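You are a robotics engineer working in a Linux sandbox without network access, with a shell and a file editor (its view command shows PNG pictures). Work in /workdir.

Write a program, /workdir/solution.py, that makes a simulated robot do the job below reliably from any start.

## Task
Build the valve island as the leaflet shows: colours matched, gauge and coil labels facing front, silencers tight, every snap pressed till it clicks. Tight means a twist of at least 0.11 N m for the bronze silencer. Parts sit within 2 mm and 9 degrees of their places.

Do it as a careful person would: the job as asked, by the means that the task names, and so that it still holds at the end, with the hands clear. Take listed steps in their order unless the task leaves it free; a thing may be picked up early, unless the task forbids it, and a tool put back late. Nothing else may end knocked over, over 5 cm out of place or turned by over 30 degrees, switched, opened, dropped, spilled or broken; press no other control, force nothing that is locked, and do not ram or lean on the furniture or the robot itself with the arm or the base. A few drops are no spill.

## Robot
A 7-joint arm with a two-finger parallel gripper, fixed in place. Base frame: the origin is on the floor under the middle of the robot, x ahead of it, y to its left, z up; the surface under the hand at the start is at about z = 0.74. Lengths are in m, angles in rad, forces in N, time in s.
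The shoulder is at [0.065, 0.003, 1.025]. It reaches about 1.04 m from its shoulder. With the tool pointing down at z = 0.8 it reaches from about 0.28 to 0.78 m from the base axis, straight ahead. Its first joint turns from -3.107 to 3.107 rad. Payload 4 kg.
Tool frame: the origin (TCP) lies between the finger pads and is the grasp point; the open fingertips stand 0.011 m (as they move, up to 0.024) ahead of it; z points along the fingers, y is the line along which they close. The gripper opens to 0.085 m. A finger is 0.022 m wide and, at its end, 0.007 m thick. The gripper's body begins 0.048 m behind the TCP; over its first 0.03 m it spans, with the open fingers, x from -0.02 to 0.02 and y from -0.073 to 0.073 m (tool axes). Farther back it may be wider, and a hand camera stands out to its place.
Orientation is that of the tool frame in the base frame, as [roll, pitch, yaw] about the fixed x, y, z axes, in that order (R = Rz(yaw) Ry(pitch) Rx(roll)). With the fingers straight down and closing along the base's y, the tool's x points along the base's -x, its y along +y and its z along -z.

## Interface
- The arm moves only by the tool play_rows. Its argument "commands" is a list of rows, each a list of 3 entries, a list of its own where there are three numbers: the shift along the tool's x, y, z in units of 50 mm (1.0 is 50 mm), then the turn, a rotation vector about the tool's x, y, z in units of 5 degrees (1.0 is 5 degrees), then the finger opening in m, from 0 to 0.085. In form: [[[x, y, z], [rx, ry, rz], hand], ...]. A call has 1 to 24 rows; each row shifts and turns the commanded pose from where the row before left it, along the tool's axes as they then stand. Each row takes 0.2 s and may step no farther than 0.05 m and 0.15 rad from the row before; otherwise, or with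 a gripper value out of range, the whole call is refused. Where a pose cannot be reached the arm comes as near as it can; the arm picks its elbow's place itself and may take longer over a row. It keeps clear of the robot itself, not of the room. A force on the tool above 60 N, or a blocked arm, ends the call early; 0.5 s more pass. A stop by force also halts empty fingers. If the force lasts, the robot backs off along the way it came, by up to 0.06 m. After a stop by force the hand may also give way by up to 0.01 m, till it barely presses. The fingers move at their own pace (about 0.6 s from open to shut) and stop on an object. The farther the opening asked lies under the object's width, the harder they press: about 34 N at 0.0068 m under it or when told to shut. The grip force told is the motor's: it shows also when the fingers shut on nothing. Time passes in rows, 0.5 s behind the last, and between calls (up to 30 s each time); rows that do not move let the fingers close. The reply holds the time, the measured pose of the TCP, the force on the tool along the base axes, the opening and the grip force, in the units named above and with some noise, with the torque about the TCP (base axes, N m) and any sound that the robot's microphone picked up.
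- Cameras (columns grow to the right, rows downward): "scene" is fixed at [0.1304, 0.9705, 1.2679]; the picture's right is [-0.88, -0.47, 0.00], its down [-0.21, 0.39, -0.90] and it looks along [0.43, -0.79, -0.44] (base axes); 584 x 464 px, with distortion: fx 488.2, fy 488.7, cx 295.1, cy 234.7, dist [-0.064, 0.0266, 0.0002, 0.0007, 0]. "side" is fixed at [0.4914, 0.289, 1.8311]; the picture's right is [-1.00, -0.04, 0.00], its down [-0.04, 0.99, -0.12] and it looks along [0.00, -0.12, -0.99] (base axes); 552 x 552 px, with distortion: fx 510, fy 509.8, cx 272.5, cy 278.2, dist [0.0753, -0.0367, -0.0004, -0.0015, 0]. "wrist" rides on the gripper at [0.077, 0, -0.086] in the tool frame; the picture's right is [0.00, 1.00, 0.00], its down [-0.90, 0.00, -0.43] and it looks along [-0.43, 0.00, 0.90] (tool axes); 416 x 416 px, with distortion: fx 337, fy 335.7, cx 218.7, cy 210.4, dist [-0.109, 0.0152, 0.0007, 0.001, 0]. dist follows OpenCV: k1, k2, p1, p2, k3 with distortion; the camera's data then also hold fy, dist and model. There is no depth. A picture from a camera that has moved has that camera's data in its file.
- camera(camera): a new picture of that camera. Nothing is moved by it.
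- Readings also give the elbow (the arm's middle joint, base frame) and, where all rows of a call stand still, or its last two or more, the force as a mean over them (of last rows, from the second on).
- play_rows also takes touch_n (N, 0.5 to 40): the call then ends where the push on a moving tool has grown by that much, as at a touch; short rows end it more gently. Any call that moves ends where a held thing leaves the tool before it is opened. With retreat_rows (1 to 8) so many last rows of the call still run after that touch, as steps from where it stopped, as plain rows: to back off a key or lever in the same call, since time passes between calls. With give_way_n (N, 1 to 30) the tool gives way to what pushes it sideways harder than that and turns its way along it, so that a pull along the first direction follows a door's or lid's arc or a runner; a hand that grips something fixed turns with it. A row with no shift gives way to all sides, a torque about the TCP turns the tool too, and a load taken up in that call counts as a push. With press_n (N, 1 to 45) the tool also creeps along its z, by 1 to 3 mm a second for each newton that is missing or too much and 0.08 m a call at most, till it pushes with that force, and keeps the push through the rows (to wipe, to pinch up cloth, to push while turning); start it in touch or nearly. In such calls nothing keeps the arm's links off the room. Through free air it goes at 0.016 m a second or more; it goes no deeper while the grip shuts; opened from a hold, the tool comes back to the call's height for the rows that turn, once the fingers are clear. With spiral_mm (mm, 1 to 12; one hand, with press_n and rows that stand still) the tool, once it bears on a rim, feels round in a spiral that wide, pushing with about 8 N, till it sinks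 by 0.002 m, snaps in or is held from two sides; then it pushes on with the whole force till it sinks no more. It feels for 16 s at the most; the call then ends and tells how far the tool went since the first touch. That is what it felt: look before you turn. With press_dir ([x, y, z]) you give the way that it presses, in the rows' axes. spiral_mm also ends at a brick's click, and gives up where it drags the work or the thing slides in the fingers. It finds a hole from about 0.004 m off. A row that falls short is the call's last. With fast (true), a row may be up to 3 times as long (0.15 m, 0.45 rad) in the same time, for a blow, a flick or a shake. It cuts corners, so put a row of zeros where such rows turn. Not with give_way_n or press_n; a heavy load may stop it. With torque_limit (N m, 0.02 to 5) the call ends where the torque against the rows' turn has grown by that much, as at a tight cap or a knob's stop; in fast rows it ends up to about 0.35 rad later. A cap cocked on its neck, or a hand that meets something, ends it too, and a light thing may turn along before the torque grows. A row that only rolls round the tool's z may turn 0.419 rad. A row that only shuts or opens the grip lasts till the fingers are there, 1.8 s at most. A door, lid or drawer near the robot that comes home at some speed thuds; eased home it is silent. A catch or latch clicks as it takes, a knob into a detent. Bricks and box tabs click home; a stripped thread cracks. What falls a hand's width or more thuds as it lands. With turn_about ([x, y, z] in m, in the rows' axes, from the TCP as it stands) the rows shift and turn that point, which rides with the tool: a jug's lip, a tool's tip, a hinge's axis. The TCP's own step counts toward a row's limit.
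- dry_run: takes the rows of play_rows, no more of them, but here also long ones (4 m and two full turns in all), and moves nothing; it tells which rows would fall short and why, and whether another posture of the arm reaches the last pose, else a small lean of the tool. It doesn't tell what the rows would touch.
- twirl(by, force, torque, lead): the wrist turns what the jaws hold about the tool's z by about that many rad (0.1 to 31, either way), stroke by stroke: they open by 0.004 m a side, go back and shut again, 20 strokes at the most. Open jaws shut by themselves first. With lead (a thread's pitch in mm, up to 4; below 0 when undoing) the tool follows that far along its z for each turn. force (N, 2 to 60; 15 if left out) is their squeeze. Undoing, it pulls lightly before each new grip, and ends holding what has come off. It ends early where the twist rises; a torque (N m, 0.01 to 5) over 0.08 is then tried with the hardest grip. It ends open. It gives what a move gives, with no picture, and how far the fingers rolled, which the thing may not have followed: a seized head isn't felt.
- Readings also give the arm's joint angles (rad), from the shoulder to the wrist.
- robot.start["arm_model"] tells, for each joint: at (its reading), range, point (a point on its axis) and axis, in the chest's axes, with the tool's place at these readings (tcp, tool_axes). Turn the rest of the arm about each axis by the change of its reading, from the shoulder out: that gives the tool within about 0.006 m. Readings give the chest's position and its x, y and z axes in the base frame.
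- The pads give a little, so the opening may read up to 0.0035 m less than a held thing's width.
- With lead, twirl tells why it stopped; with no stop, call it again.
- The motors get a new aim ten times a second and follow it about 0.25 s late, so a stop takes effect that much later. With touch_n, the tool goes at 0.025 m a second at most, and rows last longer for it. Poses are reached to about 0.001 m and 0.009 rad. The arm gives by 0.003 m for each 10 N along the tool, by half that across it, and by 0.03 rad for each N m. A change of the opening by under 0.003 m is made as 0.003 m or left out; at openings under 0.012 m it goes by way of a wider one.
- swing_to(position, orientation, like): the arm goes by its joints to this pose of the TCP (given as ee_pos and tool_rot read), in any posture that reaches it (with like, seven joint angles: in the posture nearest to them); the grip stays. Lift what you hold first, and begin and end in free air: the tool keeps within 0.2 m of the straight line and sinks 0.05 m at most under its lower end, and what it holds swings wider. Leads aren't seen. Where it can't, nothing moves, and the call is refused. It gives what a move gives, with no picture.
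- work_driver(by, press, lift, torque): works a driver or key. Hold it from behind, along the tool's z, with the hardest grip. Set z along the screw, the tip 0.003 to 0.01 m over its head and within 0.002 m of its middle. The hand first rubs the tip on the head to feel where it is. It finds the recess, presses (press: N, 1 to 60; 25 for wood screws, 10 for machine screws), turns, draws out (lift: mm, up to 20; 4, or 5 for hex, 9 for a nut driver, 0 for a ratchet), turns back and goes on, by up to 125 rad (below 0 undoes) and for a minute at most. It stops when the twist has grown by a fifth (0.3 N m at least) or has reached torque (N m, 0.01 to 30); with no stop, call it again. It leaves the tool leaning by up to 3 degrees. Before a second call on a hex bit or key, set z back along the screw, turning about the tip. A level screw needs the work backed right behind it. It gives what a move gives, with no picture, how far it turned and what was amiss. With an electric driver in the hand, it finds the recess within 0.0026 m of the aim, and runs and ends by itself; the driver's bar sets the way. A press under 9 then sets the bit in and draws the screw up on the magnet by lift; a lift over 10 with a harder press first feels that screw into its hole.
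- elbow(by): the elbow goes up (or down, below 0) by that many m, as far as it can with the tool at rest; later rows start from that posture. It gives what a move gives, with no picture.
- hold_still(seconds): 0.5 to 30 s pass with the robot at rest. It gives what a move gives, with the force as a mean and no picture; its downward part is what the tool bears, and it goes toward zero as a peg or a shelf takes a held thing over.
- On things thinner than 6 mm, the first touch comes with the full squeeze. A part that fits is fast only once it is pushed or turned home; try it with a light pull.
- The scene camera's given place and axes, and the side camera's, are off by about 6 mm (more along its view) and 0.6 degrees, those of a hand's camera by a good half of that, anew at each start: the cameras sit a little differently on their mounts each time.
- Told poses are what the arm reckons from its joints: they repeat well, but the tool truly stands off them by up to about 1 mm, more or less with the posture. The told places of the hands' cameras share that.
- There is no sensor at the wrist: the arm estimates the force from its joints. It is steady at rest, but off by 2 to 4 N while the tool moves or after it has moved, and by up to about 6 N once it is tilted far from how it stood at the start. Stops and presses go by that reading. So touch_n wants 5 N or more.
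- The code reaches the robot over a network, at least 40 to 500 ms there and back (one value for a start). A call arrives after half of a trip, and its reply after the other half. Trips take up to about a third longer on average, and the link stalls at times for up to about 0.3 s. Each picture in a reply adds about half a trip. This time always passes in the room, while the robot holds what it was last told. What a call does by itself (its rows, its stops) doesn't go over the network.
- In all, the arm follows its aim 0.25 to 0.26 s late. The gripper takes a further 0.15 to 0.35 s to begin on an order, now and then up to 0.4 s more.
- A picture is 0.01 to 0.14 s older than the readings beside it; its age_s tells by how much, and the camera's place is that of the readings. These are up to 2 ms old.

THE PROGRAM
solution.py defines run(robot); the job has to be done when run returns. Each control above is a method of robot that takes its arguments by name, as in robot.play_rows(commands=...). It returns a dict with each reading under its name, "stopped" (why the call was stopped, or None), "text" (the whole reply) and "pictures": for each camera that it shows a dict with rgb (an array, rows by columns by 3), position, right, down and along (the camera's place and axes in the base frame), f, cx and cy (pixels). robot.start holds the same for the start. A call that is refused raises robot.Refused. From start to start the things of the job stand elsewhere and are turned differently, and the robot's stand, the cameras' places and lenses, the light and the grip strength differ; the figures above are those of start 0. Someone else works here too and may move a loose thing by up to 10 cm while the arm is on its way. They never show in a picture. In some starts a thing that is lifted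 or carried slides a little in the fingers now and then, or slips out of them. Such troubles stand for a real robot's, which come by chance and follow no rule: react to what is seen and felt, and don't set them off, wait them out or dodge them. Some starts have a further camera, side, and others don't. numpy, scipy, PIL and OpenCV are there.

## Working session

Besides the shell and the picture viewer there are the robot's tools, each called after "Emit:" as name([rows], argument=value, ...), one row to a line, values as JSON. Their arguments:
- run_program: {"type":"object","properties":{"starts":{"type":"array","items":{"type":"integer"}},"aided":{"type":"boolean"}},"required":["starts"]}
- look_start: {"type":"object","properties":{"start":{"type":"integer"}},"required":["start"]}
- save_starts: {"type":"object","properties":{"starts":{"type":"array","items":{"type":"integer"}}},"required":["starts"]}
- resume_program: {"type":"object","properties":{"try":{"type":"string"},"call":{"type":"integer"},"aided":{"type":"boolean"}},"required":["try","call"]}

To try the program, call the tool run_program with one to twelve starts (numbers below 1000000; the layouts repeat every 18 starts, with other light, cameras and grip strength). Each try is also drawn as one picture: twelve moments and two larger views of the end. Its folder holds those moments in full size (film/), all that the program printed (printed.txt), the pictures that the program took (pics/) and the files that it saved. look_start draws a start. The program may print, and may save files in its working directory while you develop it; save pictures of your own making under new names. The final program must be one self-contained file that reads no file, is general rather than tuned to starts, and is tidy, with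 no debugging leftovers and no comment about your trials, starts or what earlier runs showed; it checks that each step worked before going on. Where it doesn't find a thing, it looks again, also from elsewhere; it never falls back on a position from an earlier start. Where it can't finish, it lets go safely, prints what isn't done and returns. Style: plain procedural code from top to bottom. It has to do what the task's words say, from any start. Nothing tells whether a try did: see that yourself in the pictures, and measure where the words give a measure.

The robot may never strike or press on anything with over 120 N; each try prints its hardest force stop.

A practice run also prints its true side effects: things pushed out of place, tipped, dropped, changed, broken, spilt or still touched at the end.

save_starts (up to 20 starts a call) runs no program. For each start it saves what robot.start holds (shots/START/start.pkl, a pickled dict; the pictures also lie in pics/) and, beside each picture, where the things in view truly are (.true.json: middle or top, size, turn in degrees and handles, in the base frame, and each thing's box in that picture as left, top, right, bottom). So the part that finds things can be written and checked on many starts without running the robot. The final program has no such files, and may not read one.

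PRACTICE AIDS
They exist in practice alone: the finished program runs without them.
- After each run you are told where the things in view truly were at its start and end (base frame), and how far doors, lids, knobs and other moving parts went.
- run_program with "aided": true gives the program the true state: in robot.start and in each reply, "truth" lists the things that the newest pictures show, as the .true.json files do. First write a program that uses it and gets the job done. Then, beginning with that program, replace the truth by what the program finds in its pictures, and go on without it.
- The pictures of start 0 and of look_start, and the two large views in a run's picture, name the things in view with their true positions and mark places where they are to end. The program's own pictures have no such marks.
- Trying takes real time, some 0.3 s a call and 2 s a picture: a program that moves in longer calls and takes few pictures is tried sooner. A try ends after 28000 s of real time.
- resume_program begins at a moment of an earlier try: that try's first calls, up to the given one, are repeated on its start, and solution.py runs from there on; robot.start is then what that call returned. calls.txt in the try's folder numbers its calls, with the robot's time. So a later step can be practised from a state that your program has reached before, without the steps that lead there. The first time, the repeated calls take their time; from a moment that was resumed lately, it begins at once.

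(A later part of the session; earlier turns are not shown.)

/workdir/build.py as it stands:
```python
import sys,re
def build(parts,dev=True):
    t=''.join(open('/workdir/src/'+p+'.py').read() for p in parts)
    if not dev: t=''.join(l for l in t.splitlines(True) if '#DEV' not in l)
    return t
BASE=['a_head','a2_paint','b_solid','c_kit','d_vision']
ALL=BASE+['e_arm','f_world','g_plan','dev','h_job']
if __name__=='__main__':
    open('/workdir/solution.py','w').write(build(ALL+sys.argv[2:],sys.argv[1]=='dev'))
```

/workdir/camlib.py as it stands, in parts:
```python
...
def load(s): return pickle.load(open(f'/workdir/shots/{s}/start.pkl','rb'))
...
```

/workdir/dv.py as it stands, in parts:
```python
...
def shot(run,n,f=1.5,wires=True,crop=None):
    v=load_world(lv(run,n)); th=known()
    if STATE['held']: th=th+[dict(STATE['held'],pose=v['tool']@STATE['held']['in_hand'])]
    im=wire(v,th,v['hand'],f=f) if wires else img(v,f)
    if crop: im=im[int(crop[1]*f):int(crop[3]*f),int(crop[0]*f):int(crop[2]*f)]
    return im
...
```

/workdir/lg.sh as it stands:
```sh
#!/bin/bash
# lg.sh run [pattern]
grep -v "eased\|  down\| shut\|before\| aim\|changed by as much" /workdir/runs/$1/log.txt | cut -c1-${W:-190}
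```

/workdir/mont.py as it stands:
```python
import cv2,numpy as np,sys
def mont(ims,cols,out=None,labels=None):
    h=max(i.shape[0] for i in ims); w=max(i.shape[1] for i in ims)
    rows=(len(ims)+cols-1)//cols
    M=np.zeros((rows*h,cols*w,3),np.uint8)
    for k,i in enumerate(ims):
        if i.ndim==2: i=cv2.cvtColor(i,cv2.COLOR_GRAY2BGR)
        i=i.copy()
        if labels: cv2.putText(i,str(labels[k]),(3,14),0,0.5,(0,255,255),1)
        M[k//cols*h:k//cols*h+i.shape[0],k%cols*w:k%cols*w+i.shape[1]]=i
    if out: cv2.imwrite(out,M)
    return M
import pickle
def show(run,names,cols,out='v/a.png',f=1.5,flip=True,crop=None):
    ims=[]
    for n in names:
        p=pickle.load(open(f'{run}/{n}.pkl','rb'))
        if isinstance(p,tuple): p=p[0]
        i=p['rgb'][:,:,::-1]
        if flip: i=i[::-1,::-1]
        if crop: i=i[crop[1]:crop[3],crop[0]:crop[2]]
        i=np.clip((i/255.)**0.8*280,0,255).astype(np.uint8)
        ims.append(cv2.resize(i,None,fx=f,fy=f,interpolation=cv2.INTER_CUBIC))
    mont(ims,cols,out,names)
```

```bash
cd /workdir && ./lg.sh 012_start33 | sed -n '151,400p' | grep -v "found\|lost" | cut -c1-170 | head -90
```

```text
[989s v95]   grip 0.49 [-3.8  0.2  4.9] [ 0.  -0.5  0. ] w 0.0168 [0.41 0.39 0.37 0.32 0.49 0.27]
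[996s v95]     touch [ 0.1 -0.5  2. ] F [-1.  2.  2.] w 16.8 26.8  stop
[998s v95]     bears [0.2 0.  1.8] F [-2.  2.  8.] w 16.8 26.5  
[1000s v95]     press 12.35 [0.7 0.3 1.4] F [-1.  2. 12.] w 16.8 26.8  
[1002s v95]     press 19 [ 2.1  0.7 -3.7] F [-1.  1. 17.] w 16.8 26.9  
[1010s v96]   check e/c/s 0.39 0.74 1.00 [ 0.1 -0.1  1.1] [ 0.3 -0.3 -0.1]
[1017s v97]   check e/c/s 0.55 1.01 0.98 [ 1.3  1.1 -2.6] [-0.7  0.3  0.1]
[1027s v97]     fingertips 20 [0.2 0.5 4.4] F [-6.  1. 19.] w 0.0 19.3  
[1029s v97]     fingertips 32 [0.1 0.6 4.1] F [-11.  -0.  33.] w 0.0 20.3  
[1031s v97]     fingertips 44 [-0.1  0.6  3.9] F [-14.  -1.  44.] w 0.0 19.5  
[1032s v97] TROUBLE yellow cap it did not go fast
[1036s v97] == green cap
[1036s v97]   plan green cap [ 0.554  -0.1026  0.7464] cost 0.8 w17 tip [ 0. -0.  2.] h-13 l-0 o29 -> home h0 l0 o26
[1040s v98]   plan green cap [ 0.5547 -0.1034  0.7464] cost 0.8 w17 tip [ 0. -0.  2.] h-14 l-0 o29 -> home h0 l0 o26
[1055s v99]   grip 0.8 [0.  0.2 0.2] [-0.  -0.1 -0. ] w 0.0168 [0.8  0.7  0.67 0.71 0.67 0.08]
[1060s v99]     touch [ 0.1  0.2 -2.8] F [0. 2. 0.] w 16.8 24.1  
[1062s v99]     bears [  0.5   0.1 -12.8] F [-0.  1.  4.] w 16.8 24.2  
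[1064s v99]     press 12.35 [  0.6   0.2 -13. ] F [-3.  1. 12.] w 16.8 23.9  
[1066s v99]     press 19 [  0.6   0.3 -13.1] F [-5.  0. 18.] w 16.8 24.2  
[1074s v100]   check e/c/s 0.14 -0.49 1.00 [-0.   0.6  0. ] [0.1 0.4 0. ]
[1079s v101]   check e/c/s 0.21 0.96 1.00 [ 0.1 -0.4  1.4] [ 0.2  0.2 -0. ]
[1084s v102]   check e/c/s 0.20 -1.02 1.00 [-1.8 -0.3  3.3] [-0.  -0.8  0.1]
[1084s v102] TROUBLE green cap it does not stand on its seat
[1086s v102] == blue cap
[1086s v102]   plan blue cap [0.3791 0.0495 0.7464] cost 0.9 w17 tip [ 0. -0.  2.] h14 l-0 o29 -> home h0 l0 o26
[1091s v103]   plan blue cap [0.3789 0.0492 0.7464] cost 0.8 w17 tip [ 0. -0.  2.] h15 l-0 o29 -> home h0 l0 o26
[1107s v104]   grip 0.66 [0.  0.1 0.1] [-0.  0.  0.] w 0.0168 [0.66 0.6  0.57 0.57 0.49 0.08]
[1117s v104]     touch [-0.2  0.2  1.7] F [-1.  1.  2.] w 16.8 26.4  stop
[1119s v104]     bears [0.2 0.2 1.5] F [-2.  1.  8.] w 16.8 26.3  
[1121s v104]    . snap  w 0.0168 [0.6212, -0.0417, 0.8486]
[1121s v104]     press 12.35 [-0.1 -0.   0.2] F [-4.  0. 12.] w 16.8 26.3  
[1129s v105]   check e/c/s 0.72 1.14 1.00 [ 0.2 -0.2  0.3] [-0.6  0.1  0.3]
[1129s v105] == yellow cap
[1129s v105]   plan yellow cap [0.6214 0.0961 0.8299] cost 1.3 w17 tip [ 0. -0.  2.] h15 l0 o26 -> home h15 l0 o26
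[1221s v120] == green cap
[1221s v120]   plan green cap [0.5746 0.0201 0.7488] cost 101.4 w17 tip [ 3. -7. 10.] h0 l-0 o32 -> (array([0.49, 0.23, 0.75]), array([0., 1., 0.])) h26 l-0 o32
[1317s v135] == yellow cap
[1405s v149] == green cap
[1495s v163] == yellow cap
[1583s v177] == green cap
[1676s v191] == back silencer
[1676s v191]   plan silencer 1 [0.7647 0.221  0.7811] cost 0.6 w20 tip [ 0.  2. 20.] h22 l15 o32 -> home h15 l15 o32
[1682s v192]   plan silencer 1 [0.7654 0.2203 0.7811] cost 0.5 w20 tip [ 0.  2. 20.] h19 l15 o32 -> home h15 l15 o32
[1696s v193]   grip 0.72 [0.1 0.2 0. ] [-0. -0.  0.] w 0.0199 [0.72 0.61 0.58 0.41 0.58 0.4 ]
[1706s v193]     touch [0.3 0.2 5.2] F [1. 1. 1.] w 19.9 25.0  stop
[1708s v193]     bears [0.2 0.2 5.2] F [-2. -0.  7.] w 19.9 24.7  
[1717s v194]   check e/c/s 0.63 1.01 1.00 [ 0.4 -0.4  5. ] [-1.6 -0.8 -1.4]
[1790s v194]     twirl [-0.2  0.3 -2.9] F [-1.  1. -0.] w 29.7 0.2 {'fingers rolled': 15.533, 'strokes': 6} 
[1851s v194]    .  the twist at the wrist rose to the torque asked for w 0.0297 [0.6588, 0.1961, 0.82]
[1851s v194]     twirl [-0.6 -0.1 -3.6] F [ 1.  0. -1.] w 29.7 0.1 {'fingers rolled': 9.442, 'strokes': 6} stop
[1857s v195]   check e/c/s 0.73 1.02 1.00 [-0.4  0.2 -0.6] [ 0.3  0.6 -0.2]
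[1857s v195] == front silencer
[1857s v195]   plan silencer 2 [0.7654 0.28   0.7811] cost 0.6 w20 tip [ 0.  2. 20.] h28 l15 o32 -> home h0 l15 o32
[1861s v196]   plan silencer 2 [0.7654 0.2803 0.7811] cost 0.5 w20 tip [ 0.  2. 20.] h28 l15 o32 -> home h0 l15 o32
[1876s v197]   grip 0.65 [-0.   0.2  0.1] [ 0.1 -0.3  0. ] w 0.0199 [0.65 0.58 0.54 0.42 0.54 0.53]
[1885s v197]     touch [0.2 0.1 5.5] F [1. 2. 0.] w 19.9 25.9  stop
[1886s v197]     bears [0.2 0.1 5.4] F [-2.  1.  6.] w 19.9 25.8  
[1895s v198]   check e/c/s 0.66 1.02 1.00 [0.2 0.7 4.6] [ 1.3 -0.5  0.8]
[1963s v198]     twirl [-0.7 -0.1 -2.4] F [-0.  3.  0.] w 29.7 0.0 {'fingers rolled': 15.708, 'strokes': 6} 
[2015s v198]    .  the twist at the wrist rose to the torque asked for w 0.0297 [0.6133, 0.1965, 0.8201]
[2015s v198]     twirl [-0.1  0.4 -3.5] F [-0.  1. -0.] w 29.7 0.1 {'fingers rolled': 8.762, 'strokes': 5} stop
[2020s v199]   check e/c/s 0.90 1.03 1.00 [-0.1  0.3 -0.4] [ 0.  -0.2  0.6]
[2020s v199] == push-in fitting
[2020s v199]   plan fitting [ 0.8557 -0.1984  0.7496] cost 103.2 w18 tip [-2. -1. 16.] h30 l30 o39 -> (array([ 0.49, -0.2 ,  0.75]), array([-0.,  1.,  0.])) h20 l30 o39
[2029s v200]   plan fitting [ 0.8548 -0.1987  0.7496] cost 102.9 w18 tip [-2. -1. 16.] h30 l30 o38 -> (array([ 0.49, -0.2 ,  0.75]), array([0., 1., 0.])) h20 l30 o38
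[2047s v201]   grip 0.3 [ 1.2 -0.   1.6] [ 0.  -1.6 -0. ] w 0.0196 [0.18 0.3  0.21 0.25 0.25 0.23]
[2055s v201]     set down [ 0.2 -1.   0. ] F [-1.  1.  6.] w 19.3 28.4  
[2058s v201]   plan fitting [ 0.4952 -0.1982  0.7494] cost 8.0 w18 tip [ 0.  0. 12.] h44 l-30 o30 -> home h45 l60 o30
[2070s v202]   plan fitting [ 0.4975 -0.1974  0.7496] cost 7.8 w18 tip [ 0.  0. 12.] h24 l-30 o30 -> home h45 l60 o30
[2078s v203]   plan fitting [ 0.4976 -0.1969  0.7496] cost 7.7 w18 tip [ 0.  0. 12.] h24 l-30 o30 -> home h45 l60 o30
[2099s v204]   grip 0.86 [0.1 0.2 0. ] [-0.   0.6 -0. ] w 0.0188 [0.86 0.78 0.73 0.75 0.75 0.28]
[2107s v204]     touch [0.5 0.3 9.5] F [-1.  0. -1.] w 18.8 24.3  stop
[2109s v204]     bears [0.3 0.  7.5] F [-3.  0.  6.] w 18.8 24.2  
[2118s v205]   check e/c/s 0.79 0.92 1.00 [0.2 0.3 5.8] [-0.2  0.3 -1. ]
[2130s v205]     fingertips 20 [ 1.5 -0.9  3.4] F [-4.  1. 20.] w 0.0 20.1  
[2132s v205]    . snap  w 0.0 [0.612, -0.0964, 0.8215]
[2132s v205]     fingertips 32 [ 0.5 -0.5 -1. ] F [-10.   2.  32.] w 0.0 20.0  
[2139s v206]   check e/c/s 0.85 0.91 0.99 [-0.4  0.1 -0.7] [ 0.1 -0.3  1. ]
[2139s v206] == gauge
[2139s v206]   plan gauge [ 0.7649 -0.1798  0.7812] cost 2.3 w40 tip [ 0.  2. 22.] h0 l15 o52 -> home h0 l15 o47
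[2143s v207]   plan gauge [ 0.7655 -0.1801  0.7812] cost 2.3 w40 tip [ 0.  2. 22.] h0 l15 o52 -> home h0 l15 o47
[2156s v208]   grip 0.86 [-0.2  0.1  0.1] [ 0. -1.  0.] w 0.04 [0.86 0.79 0.76 0.28 0.76 0.77]
[2168s v208]     touch [ 0.2 -0.4  1.4] F [0. 2. 1.] w 40.0 24.7  stop
[2170s v208]     bears [ 0.3 -0.4  1.2] F [-1.  2.  6.] w 40.0 24.7  
[2172s v208]    . snap  w 0.04 [0.6551, -0.0958, 0.814]
[2172s v208]     press 18.2 [ 0.5 -0.4 -0.4] F [-6.  3. 16.] w 40.0 25.0  
[2180s v209]   check e/c/s 0.63 0.97 1.00 [-0.  -0.1  0.4] [ 0.2  0.8 -0. ]
```

```bash
cd /workdir && ./lg.sh 012_start19 | grep -n "v11\]\|lost\|found\|TROUBLE\|v35\]\|v2[789]\]" | cut -c1-170 | head -70
```

```text
1:[71s v11] cal 5 [ 0.0029 -0.0008  0.0012 -0.0026 -0.0091 -0.0012] [0.635  0.1497 0.7404] [ -0.       0.0005 -90.0298] 0.21808758255572513
2:[71s v11]   found silencer 2 [0.7648 0.3197 0.7812] up [-0. -0.  1.] yaw -4 e/c/s 0.62 0.96 1.00
3:[71s v11]   found silencer 1 [0.7652 0.3802 0.7812] up [-0. -0.  1.] yaw 1 e/c/s 0.85 0.98 1.00
4:[71s v11]   found red valve [0.7142 0.4913 0.7699] up [ 0. -0.  1.] yaw -93 e/c/s 0.83 0.82 1.00
5:[71s v11]   found red cap [0.5148 0.2167 0.7465] up [-0.  0.  1.] yaw 1 e/c/s 0.99 0.99 1.00
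6:[71s v11]   found yellow valve [0.6533 0.4013 0.7699] up [ 0. -0.  1.] yaw -111 e/c/s 0.92 0.93 1.00
7:[71s v11]   found yellow cap [0.7244 0.0997 0.7465] up [ 0. -0.  1.] yaw 0 e/c/s 0.91 1.01 1.00
8:[71s v11]   found green valve [ 0.6729 -0.0974  0.7699] up [-0. -0.  1.] yaw -96 e/c/s 0.84 0.94 1.00
9:[71s v11]   found green cap [0.7345 0.1438 0.7465] up [ 0. -0.  1.] yaw 0 e/c/s 0.99 1.01 1.00
10:[71s v11]   found blue valve [ 0.6331 -0.1868  0.7699] up [-0. -0.  1.] yaw -80 e/c/s 0.76 0.97 1.00
11:[71s v11]   found blue cap [0.4849 0.5377 0.7465] up [ 0. -0.  1.] yaw 0 e/c/s 0.91 1.08 1.00
12:[71s v11]   found blanking plate [ 0.6368 -0.255   0.7489] up [-0.  0.  1.] yaw 176 e/c/s 0.74 0.84 1.00
13:[71s v11]   found coil 4 [ 0.48   -0.0247  0.7544] up [-0.  0.  1.] yaw -72 e/c/s 0.96 0.95 1.00
14:[71s v11]   found coil 3 [ 0.5165 -0.1144  0.7544] up [0. 0. 1.] yaw -99 e/c/s 0.93 0.94 1.00
15:[71s v11]   found coil 2 [0.4725 0.3231 0.7544] up [0. 0. 1.] yaw -122 e/c/s 0.96 0.96 1.00
16:[71s v11]   found coil 1 [0.5302 0.3117 0.7544] up [ 0. -0.  1.] yaw -126 e/c/s 0.95 0.96 1.00
17:[71s v11]   found gauge [ 0.7646 -0.0801  0.7813] up [-0.  0.  1.] yaw -90 e/c/s 0.71 0.73 1.00
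18:[71s v11]   found holder 2 [ 0.7652 -0.0502  0.7524] up [0. 0. 1.] yaw -90 e/c/s 0.82 0.75 0.83
19:[71s v11]   found holder 1 [0.7653 0.3502 0.7524] up [ 0. -0.  1.] yaw 90 e/c/s 0.81 0.81 0.77
20:[71s v11]   found fitting [ 0.5896 -0.0798  0.7497] up [-0.  1.  0.] yaw 52 e/c/s 0.77 0.78 1.00
21:[71s v11] == blanking plate
22:[71s v11]   plan blanking plate [ 0.6368 -0.255   0.7489] cost 0.3 w28 tip [ 0. -0.  3.] h-94 l0 o40 -> home h-0 l-0 o40
66:[294s v26]   found coil 4 [ 0.5202 -0.1203  0.7544] up [-0.  0.  1.] yaw -13 e/c/s 0.51 0.83 0.68
68:[308s v27]   grip 0.92 [-0.5  0.1 -0.2] [0.1 0.8 0.1] w 0.0281 [0.92 0.81 0.78 0.79 0.79 0.35]
69:[320s v27]     touch [-0.2 -0.5  1.6] F [0. 1. 0.] w 28.1 35.5  stop
70:[322s v27]     bears [-0.2 -0.4  1.5] F [-0. -0.  6.] w 28.1 35.8  
71:[324s v27]     press 20.150000000000002 [ 0.6 -0.3  0.7] F [-4. -1. 19.] w 28.1 36.1  
72:[326s v27]     press 31 [ 0.5 -0.3  0.5] F [-8. -0. 29.] w 28.1 35.6  
73:[336s v28]   check e/c/s 0.85 0.90 1.00 [-0.7  0.2  1.2] [-0.1 -0.7 -0. ]
74:[347s v28]     fingertips 20 [1.7 0.8 0.8] F [-3. -0. 20.] w 0.0 26.8  
75:[349s v28]     fingertips 32 [1.7 0.8 0.5] F [-8. -1. 32.] w 0.0 26.8  
76:[351s v28]     fingertips 44 [1.6 0.8 0.4] F [-14.  -2.  45.] w 0.0 26.6  
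77:[352s v28]    . snap  w 0.0 [0.6436, 0.0583, 0.8326]
78:[358s v29]   check e/c/s 0.88 0.89 1.00 [-0.2  0.   0. ] [-0.1 -0.6  0. ]
79:[358s v29] == coil on the red valve
80:[358s v29]   plan coil 1 [0.5302 0.3117 0.7544] cost 0.8 w24 tip [ 0. -0. 13.] h-36 l-0 o36 -> home h-0 l-0 o36
92:[444s v35]   check e/c/s 0.78 0.77 0.93 [ 0.8  0.5 -0.5] [ 0.9 -0.4  0.1]
93:[444s v35] == coil on the green valve
94:[444s v35] TROUBLE coil on the green valve the fingers have no room to take it
95:[449s v35] == coil on the blue valve
96:[449s v35] TROUBLE coil on the blue valve the fingers have no room to take it
97:[452s v35] == coil on the green valve
98:[452s v35] TROUBLE coil on the green valve the fingers have no room to take it
99:[455s v35] == coil on the blue valve
100:[455s v35] TROUBLE coil on the blue valve the fingers have no room to take it
101:[458s v35] == coil on the green valve
102:[458s v35] TROUBLE coil on the green valve the fingers have no room to take it
103:[461s v35] == coil on the blue valve
104:[461s v35] TROUBLE coil on the blue valve the fingers have no room to take it
105:[464s v35] == coil on the green valve
106:[464s v35] TROUBLE coil on the green valve the fingers have no room to take it
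107:[467s v35] == coil on the blue valve
108:[467s v35] TROUBLE coil on the blue valve the fingers have no room to take it
109:[470s v35] == red cap
110:[470s v35]   plan red cap [0.5151 0.2161 0.7465] cost 0.9 w17 tip [ 0. -0.  2.] h30 l-0 o29 -> home h30 l-0 o26
```

```bash
cd /workdir && ./lg.sh 012_start30 | grep -v "press\|bears\|touch\|  \. snap" | cut -c1-170 | awk '!/v11\]   found/' | head -60; echo ....;  ./lg.sh 012_start30 | sed -n '/== push-in/,$p' | cut -c1-170 | head -40
```

```text
[65s v11] cal 5 [ 0.0002 -0.0023 -0.0082 -0.0041  0.0038 -0.0018] [0.6348 0.1994 0.7405] [ -0.0002   0.0002 -90.1012] 0.2146805588956795
[65s v11] == blanking plate
[65s v11]   plan blanking plate [0.4111 0.1768 0.749 ] cost 0.4 w28 tip [ 0. -0.  3.] h50 l0 o40 -> home h-0 l-0 o40
[87s v12]   label [np.float32(0.38931257), np.float32(0.7354934)]
[87s v12]   plan blanking plate [0.4113 0.1764 0.749 ] cost 1.2 w64 tip [0. 0. 3.] h-39 l0 o76 -> home h90 l0 o76
[93s v13]   label [np.float32(0.7477123), np.float32(0.37254697)]
[93s v13]   plan blanking plate [0.4111 0.176  0.749 ] cost 0.9 w64 tip [0. 0. 3.] h-40 l0 o76 -> home h90 l0 o76
[107s v13] == red valve
[107s v13]   plan red valve [0.7251 0.516  0.7544] cost 13.5 w64 tip [-5.  0. 17.] h37 l30 o76 -> (array([0.38, 0.36, 0.75]), array([1., 0., 0.])) h135 l30 o76
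[115s v14]   plan red valve [0.7249 0.5158 0.7544] cost 13.2 w64 tip [-5.  0. 17.] h37 l30 o76 -> (array([0.38, 0.36, 0.75]), array([1., 0., 0.])) h135 l30 o76
[134s v15]   grip 0.59 [-11.1  -0.   19.7] [ 0.3 -1.9 -0.5] w 0.064 [0.34 0.26 0.59 0.24 0.59 0.59]
[142s v15]     set down [ 0.6 -0.   0.3] F [-1.  1.  3.] w 64.0 34.5  
[146s v15]   plan red valve [0.3555 0.3782 0.7544] cost 7.3 w64 tip [-1.  0. 11.] h-45 l60 o76 -> home h-90 l-30 o76
[146s v15]   detour
[160s v16]   lost blanking plate [0.4111 0.176  0.749 ] e/c/s 0.00 -0.98 1.00
[160s v16]   found blanking plate [0.3705 0.219  0.749 ] up [0. 0. 1.] yaw -39 e/c/s 0.92 0.92 1.00
[160s v16]   plan red valve [0.3559 0.3778 0.7544] cost 6.8 w64 tip [-1.  0. 11.] h-44 l60 o76 -> home h-90 l-30 o76
[180s v17]   grip 0.87 [-0.5  0.1 -0.4] [-0.2  0.7  0.2] w 0.064 [0.87 0.75 0.25 0.7  0.68 0.23]
[202s v18]   check e/c/s 0.98 0.87 1.00 [-0.3  0.5  0.1] [-0.5 -0.1  0.6]
[202s v18] == yellow valve
[202s v18]   plan yellow valve [0.6466 0.4316 0.77  ] cost 1.7 w64 tip [-2.  0.  5.] h95 l15 o76 -> home h90 l15 o76
[202s v18]   detour
[212s v19]   plan yellow valve [0.6466 0.4312 0.77  ] cost 1.3 w64 tip [-2.  0.  5.] h95 l15 o76 -> home h90 l15 o76
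[227s v20]   grip 0.79 [-0.4  0.4 -0.9] [0.1 0.2 0.2] w 0.064 [0.79 0.67 0.64 0.64 0.33 0.33]
[254s v21]   check e/c/s 0.89 0.89 1.00 [ 0.  -0.1  0.6] [-0.3  0.1  0.1]
[254s v21] == green valve
[254s v21]   plan green valve [ 0.6744 -0.0422  0.77  ] cost 1.1 w64 tip [0. 0. 5.] h90 l-0 o76 -> home h90 l0 o76
[259s v22]   plan green valve [ 0.6748 -0.0416  0.77  ] cost 1.1 w64 tip [0. 0. 5.] h90 l-0 o76 -> home h90 l0 o76
[274s v23]   grip 0.77 [-0.5  0.3 -0.3] [0.  0.3 0.3] w 0.064 [0.77 0.68 0.67 0.67 0.64 0.18]
[300s v24]   check e/c/s 0.87 0.88 1.00 [0.  0.2 0.5] [-0.2 -0.1  0.2]
[300s v24] == blue valve
[300s v24]   plan blue valve [ 0.6981 -0.1358  0.7544] cost 11.5 w64 tip [-9.  0. 14.] h26 l-0 o76 -> (array([ 0.51, -0.15,  0.75]), array([1., 0., 0.])) h-90 l0 o76
[309s v25]   plan blue valve [ 0.6976 -0.1358  0.7544] cost 11.3 w64 tip [-9.  0. 14.] h27 l-0 o76 -> (array([ 0.51, -0.15,  0.75]), array([1., 0., 0.])) h-90 l0 o76
[328s v26]   grip 0.76 [-0.3  0.6  0.3] [-0.1  0.5  0.4] w 0.064 [0.76 0.65 0.6  0.62 0.62 0.25]
[337s v26]     set down [ 0.6 -0.2 -0.2] F [-1. -0.  3.] w 64.0 35.6  
[341s v26]   plan blue valve [ 0.505  -0.1798  0.7544] cost 7.2 w64 tip [-1.  0. 11.] h90 l60 o76 -> home h-90 l-30 o76
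[341s v26]   detour
[355s v27]   plan blue valve [ 0.506  -0.1796  0.7544] cost 6.7 w64 tip [-1.  0. 11.] h90 l60 o76 -> home h-90 l-30 o76
[378s v28]   grip 0.88 [-0.   0.  -0.2] [-0.3  0.3  0.5] w 0.064 [0.88 0.82 0.23 0.64 0.79 0.16]
[402s v29]   check e/c/s 0.88 0.94 1.00 [-0.1  0.2  0.5] [-0.3 -0.4  0.2]
[402s v29] == blanking plate
[402s v29]   plan blanking plate [0.3686 0.2221 0.749 ] cost 1.6 w64 tip [0. 0. 3.] h142 l-0 o76 -> home h90 l0 o76
[412s v30]   label [np.float32(0.326421), np.float32(0.73541033)]
[412s v30]   plan blanking plate [0.3707 0.2189 0.749 ] cost 1.7 w64 tip [0. 0. 3.] h141 l0 o76 -> home h-90 l-0 o76
[422s v30]    .  stopped in row 3: the held thing left the tool; the commanded pose is now the measured one w 0.0544 [0.3707, 0.2191, 0.7834]
[422s v30] TROUBLE blanking plate it slipped out of the fingers
[427s v30] == blanking plate
[432s v31]   found blanking plate [0.3712 0.2179 0.749 ] up [0. 0. 1.] yaw -39 e/c/s 0.91 0.90 1.00
[432s v31]   plan blanking plate [0.3712 0.2179 0.749 ] cost 1.6 w64 tip [0. 0. 3.] h141 l-0 o76 -> home h90 l0 o76
[439s v32]   label [np.float32(0.37521458), np.float32(0.7539061)]
[439s v32]   plan blanking plate [0.3709 0.2178 0.749 ] cost 1.7 w64 tip [0. 0. 3.] h140 l0 o76 -> home h-90 l-0 o76
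[461s v33]   grip 1.03 [-0.4  0.2  0.1] [ 0.2  0.3 -0.2] w 0.064 [1.03 1.01 0.96 0.97 0.96 0.31]
[480s v34]   check e/c/s 0.72 0.85 1.00 [-0.3  0.5 -0.1] [-0.3 -0.4 -0.2]
[480s v34] == coil on the red valve
[480s v34]   plan coil 2 [0.5325 0.4418 0.7545] cost 0.8 w24 tip [ 0. -0. 13.] h15 l-0 o36 -> home h-0 l-0 o36
[489s v35]   plan coil 2 [0.5327 0.4415 0.7545] cost 0.5 w24 tip [ 0. -0. 13.] h15 l-0 o36 -> home h-0 l-0 o36
[503s v36]   grip 0.76 [-0.1  0.2  0.1] [ 0.  -0.2  0. ] w 0.024 [0.76 0.69 0.66 0.15 0.66 0.26]
[525s v37]   check e/c/s 0.77 0.68 0.81 [ 0.3 -0.  -0.3] [-0.3 -0.8  0.4]
[525s v37] == coil on the yellow valve
[525s v37]   plan coil 1 [0.4765 0.4115 0.7545] cost 1.3 w24 tip [ 0. -0. 13.] h9 l0 o36 -> home h-0 l-0 o33
....
[1183s v67] == push-in fitting
[1183s v67]   plan fitting [0.762  0.0967 0.7498] cost 8.0 w18 tip [ 0.  0. 12.] h59 l30 o30 -> home h-75 l-60 o30
[1196s v68]   plan fitting [0.7616 0.0971 0.7498] cost 7.9 w18 tip [ 0.  0. 12.] h59 l30 o30 -> home h-75 l-60 o30
[1209s v68]   detour
[1219s v69]   grip 0.95 [ 0.   0.1 -0.1] [ 0.   0.1 -0. ] w 0.0188 [0.95 0.88 0.36 0.35 0.85 0.22]
[1229s v69]     touch [-0.1  0.4 12. ] F [-0.  0.  1.] w 18.8 38.0  stop
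[1231s v69]     bears [ 0.1 -0.1 10.9] F [-2. -0.  6.] w 18.8 38.2  
[1240s v70]   check e/c/s 0.09 -0.36 0.84 [1.9 0.3 2.5] [-0.2  1.3 -0.8]
[1240s v70]   detour
[1247s v71]   check e/c/s 0.16 0.47 1.00 [ 1.4 -1.6  3.6] [-1.7  1.3 -0.3]
[1253s v72]   check e/c/s 0.73 0.97 1.00 [ 2.4 -0.5  8.9] [0.7 3.1 0.3]
[1253s v72] TROUBLE push-in fitting it does not stand on its seat
[1255s v72] == gauge
[1255s v72]   plan gauge [ 0.7642 -0.0307  0.7814] cost 2.4 w40 tip [ 0.  2. 22.] h-0 l15 o52 -> home h-0 l15 o47
[1259s v73]   plan gauge [ 0.7646 -0.0306  0.7814] cost 2.3 w40 tip [ 0.  2. 22.] h0 l15 o52 -> home h-0 l15 o47
[1272s v74]   grip 0.84 [-0.1  0.1  0.1] [ 0.  -0.5  0. ] w 0.04 [0.84 0.76 0.73 0.24 0.73 0.73]
[1283s v74]     touch [ 0.1 -0.3  1.2] F [ 1. -1. -0.] w 40.0 31.5  stop
[1285s v74]     bears [ 0.2 -0.2  1. ] F [-1. -1.  6.] w 40.0 32.1  
[1287s v74]     press 18.2 [0.5 0.1 0.4] F [-5. -2. 17.] w 40.0 31.4  
[1289s v74]    . snap  w 0.04 [0.6535, 0.0536, 0.8141]
[1289s v74]     press 28 [-0.  -0.2 -0.8] F [-11.  -2.  27.] w 40.0 31.5  
[1298s v75]   check e/c/s 0.60 0.97 1.00 [0.2 0.3 0.4] [ 0.5  0.5 -0. ]
[1298s v75] == push-in fitting
[1378s v89] TROUBLE push-in fitting it was not found
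[1380s v89] == push-in fitting
[1458s v103] TROUBLE push-in fitting it was not found
[1460s v103] == push-in fitting
[1539s v117] TROUBLE push-in fitting it was not found
[1543s v117] END ['push-in fitting (it was not found)']
```

```bash
cd /workdir && ./lg.sh 012_start30 | sed -n '7,16p;22,32p' | cut -c1-170 >/dev/null; grep -n "v13\]" runs/012_start30/log.txt | cut -c1-200; grep "v30\]" runs/012_start30/log.txt | cut -c1-200; ./lg.sh 012_start24 | grep "TROUBLE\|lost\|left\|thud\|pop\|spiral\|fingertips\|grip\|fitting" | cut -c1-170
python - <<'E'
exec(open('/workdir/dv.py').read())
R='/workdir/runs/'
L=[('012_start30',15),('012_start30',69),('012_start30',70),('012_start30',72),('012_start19',26),('012_start33',95)]
mont([shot(R+r,n,1.6) for r,n in L],3,'/workdir/v/a.png',[f'{r[-2:]}:{n}' for r,n in L])
E
```

```text
25:[93s v13]   label [np.float32(0.7477123), np.float32(0.37254697)]
26:[93s v13]   plan blanking plate [0.4111 0.176  0.749 ] cost 0.9 w64 tip [0. 0. 3.] h-40 l0 o76 -> home h90 l0 o76
27:[99s v13]     down [-0.4 -0.2 -0.6] F [1. 0. 1.] w 76.4 0.0  
28:[101s v13]     shut [-0.3 -0.2 -0.5] F [1. 0. 1.] w 54.0 0.0  
29:[103s v13] TROUBLE blanking plate the fingers did not shut on it
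30:[107s v13] == red valve
31:[107s v13]   plan red valve [0.7251 0.516  0.7544] cost 13.5 w64 tip [-5.  0. 17.] h37 l30 o76 -> (array([0.38, 0.36, 0.75]), array([1., 0., 0.])) h135 l30 o76
[412s v30]   label [np.float32(0.326421), np.float32(0.73541033)]
[412s v30]   plan blanking plate [0.3707 0.2189 0.749 ] cost 1.7 w64 tip [0. 0. 3.] h141 l0 o76 -> home h-90 l-0 o76
[419s v30]     down [0.1 0.3 0.4] F [ 1.  0. -1.] w 76.4 0.1  
[421s v30]     shut [0.1 0.3 0.8] F [ 1. -0. -1.] w 64.0 35.0  
[422s v30]    .  stopped in row 3: the held thing left the tool; the commanded pose is now the measured one w 0.0544 [0.3707, 0.2191, 0.7834]
[422s v30] TROUBLE blanking plate it slipped out of the fingers
[427s v30] == blanking plate
[67s v11]   found fitting [0.5226 0.0307 0.749 ] up [ 0.  1. -0.] yaw -30 e/c/s 0.80 0.72 1.00
[107s v14]   grip 1.05 [-0.3  0.1 -0.2] [0.  0.5 0.1] w 0.028 [1.05 0.95 0.92 0.92 0.92 0.29]
[161s v17]   grip 0.6 [-0.5  0.2 -0.2] [-0.  -1.3  0. ] w 0.064 [0.6  0.57 0.53 0.51 0.55 0.33]
[212s v19]   grip 0.78 [ 0.   0.1 -0.1] [ 0.   0.5 -0.1] w 0.064 [0.78 0.7  0.27 0.63 0.65 0.22]
[262s v22]   grip 0.77 [-0.6  0.2 -0.3] [ 0.2  0.7 -0. ] w 0.064 [0.77 0.67 0.65 0.65 0.57 0.19]
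[315s v25]   grip 0.69 [-0.1  0.3 -0.3] [ 0.2  0.7 -0.2] w 0.0388 [0.69 0.58 0.55 0.55 0.55 0.58]
[361s v27]   grip 0.74 [-0.1  0.  -0.1] [-0.1  0.9  0.3] w 0.064 [0.74 0.64 0.19 0.63 0.61 0.29]
[408s v30]   grip 0.96 [-0.4  0.1 -0.3] [-0.   0.6  0. ] w 0.028 [0.96 0.85 0.82 0.35 0.82 0.4 ]
[455s v33]   grip 0.91 [-0.4  0.1 -0.2] [-0.  -0.2  0. ] w 0.0239 [0.91 0.75 0.73 0.22 0.73 0.18]
[481s v35]   lost fitting [0.5247 0.0345 0.749 ] e/c/s 0.37 0.18 0.99
[481s v35]   found fitting [0.5227 0.031  0.749 ] up [0. 1. 0.] yaw -30 e/c/s 0.83 0.72 1.00
[496s v36]   grip 0.74 [-0.1  0.1  0.1] [ 0.  -0.1 -0. ] w 0.0239 [0.74 0.66 0.67 0.17 0.67 0.32]
[534s v39]   grip 0.74 [-0.2  0.  -0.1] [ 0.  -0.4 -0. ] w 0.0239 [0.74 0.64 0.63 0.22 0.63 0.3 ]
[573s v42]   grip 0.98 [-0.2  0.1 -0.2] [-0.  -0.3 -0. ] w 0.0239 [0.98 0.88 0.86 0.25 0.86 0.23]
[617s v45]   grip 0.88 [ 0. -0.  0.] [ 0. -0.  0.] w 0.0168 [0.88 0.78 0.71 0.71 0.67 0.35]
[657s v48]   grip 0.48 [-0.6  0.2  5.1] [ -0.  -24.4   0. ] w 0.0168 [0.35 0.23 0.48 0.28 0.28 0.42]
[693s v50]     fingertips 20 [0.4 0.4 0.4] F [-7. -1. 21.] w 0.0 34.9  
[722s v53]   grip 0.8 [-0.1 -0.  -0.2] [-0.  0. -0.] w 0.0168 [0.8  0.66 0.63 0.68 0.55 0.16]
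[760s v56]   grip 0.74 [-0.2  0.1 -0.3] [-0.  0.  0.] w 0.0168 [0.74 0.64 0.65 0.08 0.65 0.1 ]
[807s v60]   grip 0.66 [0.1 0.  0.1] [0.1 0.  0. ] w 0.0196 [0.66 0.54 0.51 0.47 0.53 0.52]
[984s v64]   grip 0.73 [0. 0. 0.] [0.  0.2 0. ] w 0.02 [0.73 0.59 0.53 0.55 0.61 0.53]
[1131s v66] == push-in fitting
[1131s v66]   plan fitting [0.5234 0.0304 0.749 ] cost 102.0 w18 tip [-1. -7.  8.] h-0 l-0 o55 -> (array([ 0.52, -0.14,  0.75]), array([0., 1., 0.])) h-21 l-0 o55
[1140s v67]   plan fitting [0.5225 0.0308 0.749 ] cost 101.8 w18 tip [-1. -7.  8.] h-0 l0 o56 -> (array([ 0.52, -0.14,  0.75]), array([0., 1., 0.])) h-21 l0 o56
[1158s v68]   grip 0.28 [0. 0. 0.] [ 0.  0. -0.] w 0.0312 [0.28 0.17 0.14 0.15 0.1  0.15]
[1170s v68]   plan fitting [ 0.5202 -0.1454  0.7488] cost 8.1 w18 tip [ 0.  0. 12.] h39 l30 o30 -> home h-75 l-60 o30
[1183s v69]   plan fitting [ 0.5213 -0.1404  0.7488] cost 7.9 w18 tip [ 0.  0. 12.] h24 l30 o30 -> home h-75 l-60 o30
[1192s v70]   plan fitting [ 0.5214 -0.1402  0.7488] cost 11.2 w18 tip [ 0.  6. 12.] h24 l-0 o30 -> (array([ 0.52, -0.14,  0.75]), array([ 0., -1.,  0.])) h45 l-0 o30
[1201s v71]   plan fitting [ 0.5211 -0.1404  0.7488] cost 11.2 w18 tip [ 0.  6. 12.] h24 l-0 o30 -> (array([ 0.52, -0.14,  0.75]), array([ 0., -1.,  0.])) h45 l-0 o30
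[1220s v72]   grip 0.65 [-0.3 -0.  -0.5] [-0.  -0.4 -0.1] w 0.0188 [0.65 0.64 0.47 0.62 0.65 0.32]
[1233s v72]   plan fitting [ 0.5167 -0.1482  0.749 ] cost 6.8 w18 tip [ 0.  0. 12.] h45 l45 o30 -> home h-45 l-45 o30
[1244s v73]   plan fitting [ 0.5146 -0.1451  0.749 ] cost 6.7 w18 tip [ 0.  0. 12.] h45 l45 o30 -> home h-45 l-45 o30
[1267s v74]   grip 0.93 [-0.1  0.  -0.1] [-0.   0.3  0. ] w 0.0188 [0.93 0.81 0.32 0.15 0.86 0.02]
[1283s v74]     spiral [-0.5 -0.2  5.9] F [ 1. -0.  0.] w 18.8 40.4 {'the tool went since the first touch': [0.0, 0.0, -0.0054]} stop
[1310s v76]     fingertips 20 [1.1 0.  3.9] F [-5.  1. 20.] w 0.0 35.2  
[1312s v76]     fingertips 32 [ 0.5  0.2 -0.3] F [-9.  1. 33.] w 0.0 34.5  
[1337s v79]   grip 0.94 [0.1 0.  0.2] [ 0.  -1.1  0. ] w 0.04 [0.94 0.83 0.79 0.41 0.81 0.81]
[1354s v79]     spiral [-0.2 -0.7 -0.8] F [ 1. -1.  1.] w 40.0 36.9 {'the tool went since the first touch': [-0.0002, -0.0008, -0.0173]} stop
```

View /workdir/v/a.png

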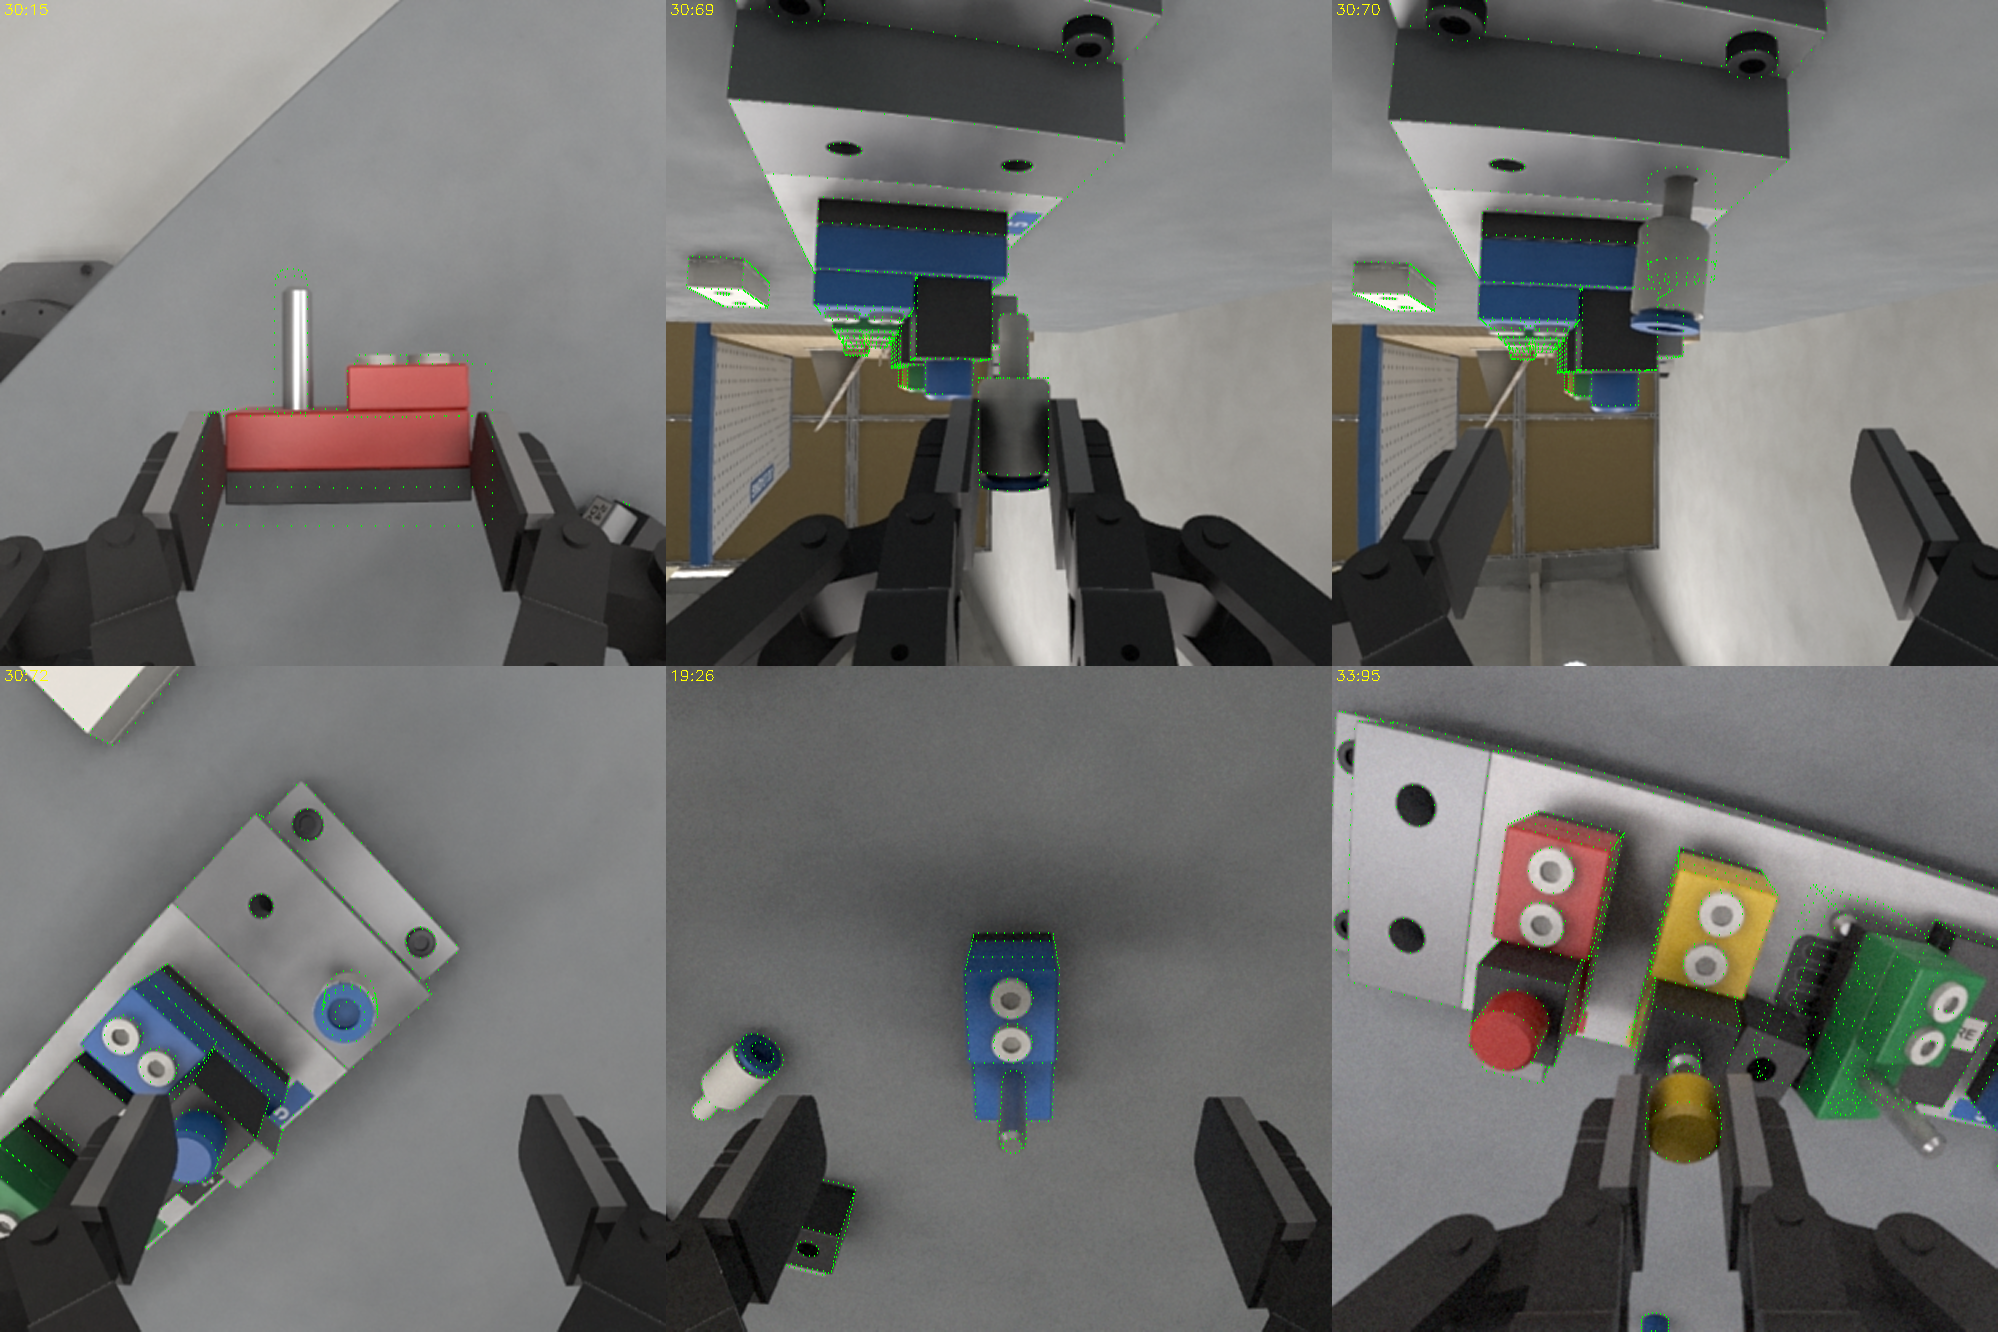

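```bash
cd /workdir && grep "v1[45]\]" runs/012_start30/log.txt | cut -c1-200; grep -h "left the tool\|thud\|pop\|crack" runs/012*/log.txt | cut -c1-200
python - <<'E'
import pickle
for n in (14,15,16):
    d=pickle.load(open(f'/workdir/runs/012_start30/v{n:03d}.pkl','rb'))
    print(n,[t for t in d['truth'] if 'red clamp' in t['name']], d['tool'][:3,3])
E
python - <<'E'
exec(open('/workdir/dv.py').read())
R='/workdir/runs/'
L=[('012_start24',45),('012_start24',48),('012_start24',53),('012_start24',56),('012_start33',92),('012_start33',95),('012_start33',104),('010_start2',56)]
mont([shot(R+r,n,5,crop=(165,185,275,295)) for r,n in L],4,'/workdir/v/a.png',[f'{r[-2:]}:{n}' for r,n in L])
E
```

```text
[115s v14]   plan red valve [0.7249 0.5158 0.7544] cost 13.2 w64 tip [-5.  0. 17.] h37 l30 o76 -> (array([0.38, 0.36, 0.75]), array([1., 0., 0.])) h135 l30 o76
[124s v14]     down [-0.4 -0.  -0.3] F [ 0. -1. -0.] w 76.0 0.0  
[126s v14]     shut [-0.4  0.1 -0.1] F [ 0. -1.  0.] w 64.0 35.4  
[134s v15]   grip 0.59 [-11.1  -0.   19.7] [ 0.3 -1.9 -0.5] w 0.064 [0.34 0.26 0.59 0.24 0.59 0.59]
[142s v15]     set down [ 0.6 -0.   0.3] F [-1.  1.  3.] w 64.0 34.5  
[144s v15]     eased  F [-1.  1.  0.] w 64.0 34.5  
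[146s v15]   plan red valve [0.3555 0.3782 0.7544] cost 7.3 w64 tip [-1.  0. 11.] h-45 l60 o76 -> home h-90 l-30 o76
[146s v15]   detour
[422s v30]    .  stopped in row 3: the held thing left the tool; the commanded pose is now the measured one w 0.0544 [0.3707, 0.2191, 0.7834]
[556s v41]    . pop  w 0.0361 [0.6144, 0.0463, 0.8373]
14 [{'name': 'red clamp valve', 'centre': [0.724, 0.516, 0.754], 'size': [0.028, 0.064, 0.059], 'yaw': -145.0, 'tilt': 90, 'foot_top_z': [0.74, 0.768]}] [0.7076 0.5027 0.8396]
15 [{'name': 'red clamp valve', 'centre': [0.355, 0.379, 0.804], 'size': [0.028, 0.064, 0.059], 'yaw': 134.0, 'tilt': 90, 'foot_top_z': [0.79, 0.818]}] [0.3709 0.3633 0.8365]
16 [{'name': 'red clamp valve', 'centre': [0.356, 0.378, 0.754], 'size': [0.028, 0.064, 0.059], 'yaw': -47.0, 'tilt': 90, 'foot_top_z': [0.74, 0.768]}] [0.3575 0.3764 0.8339]
```

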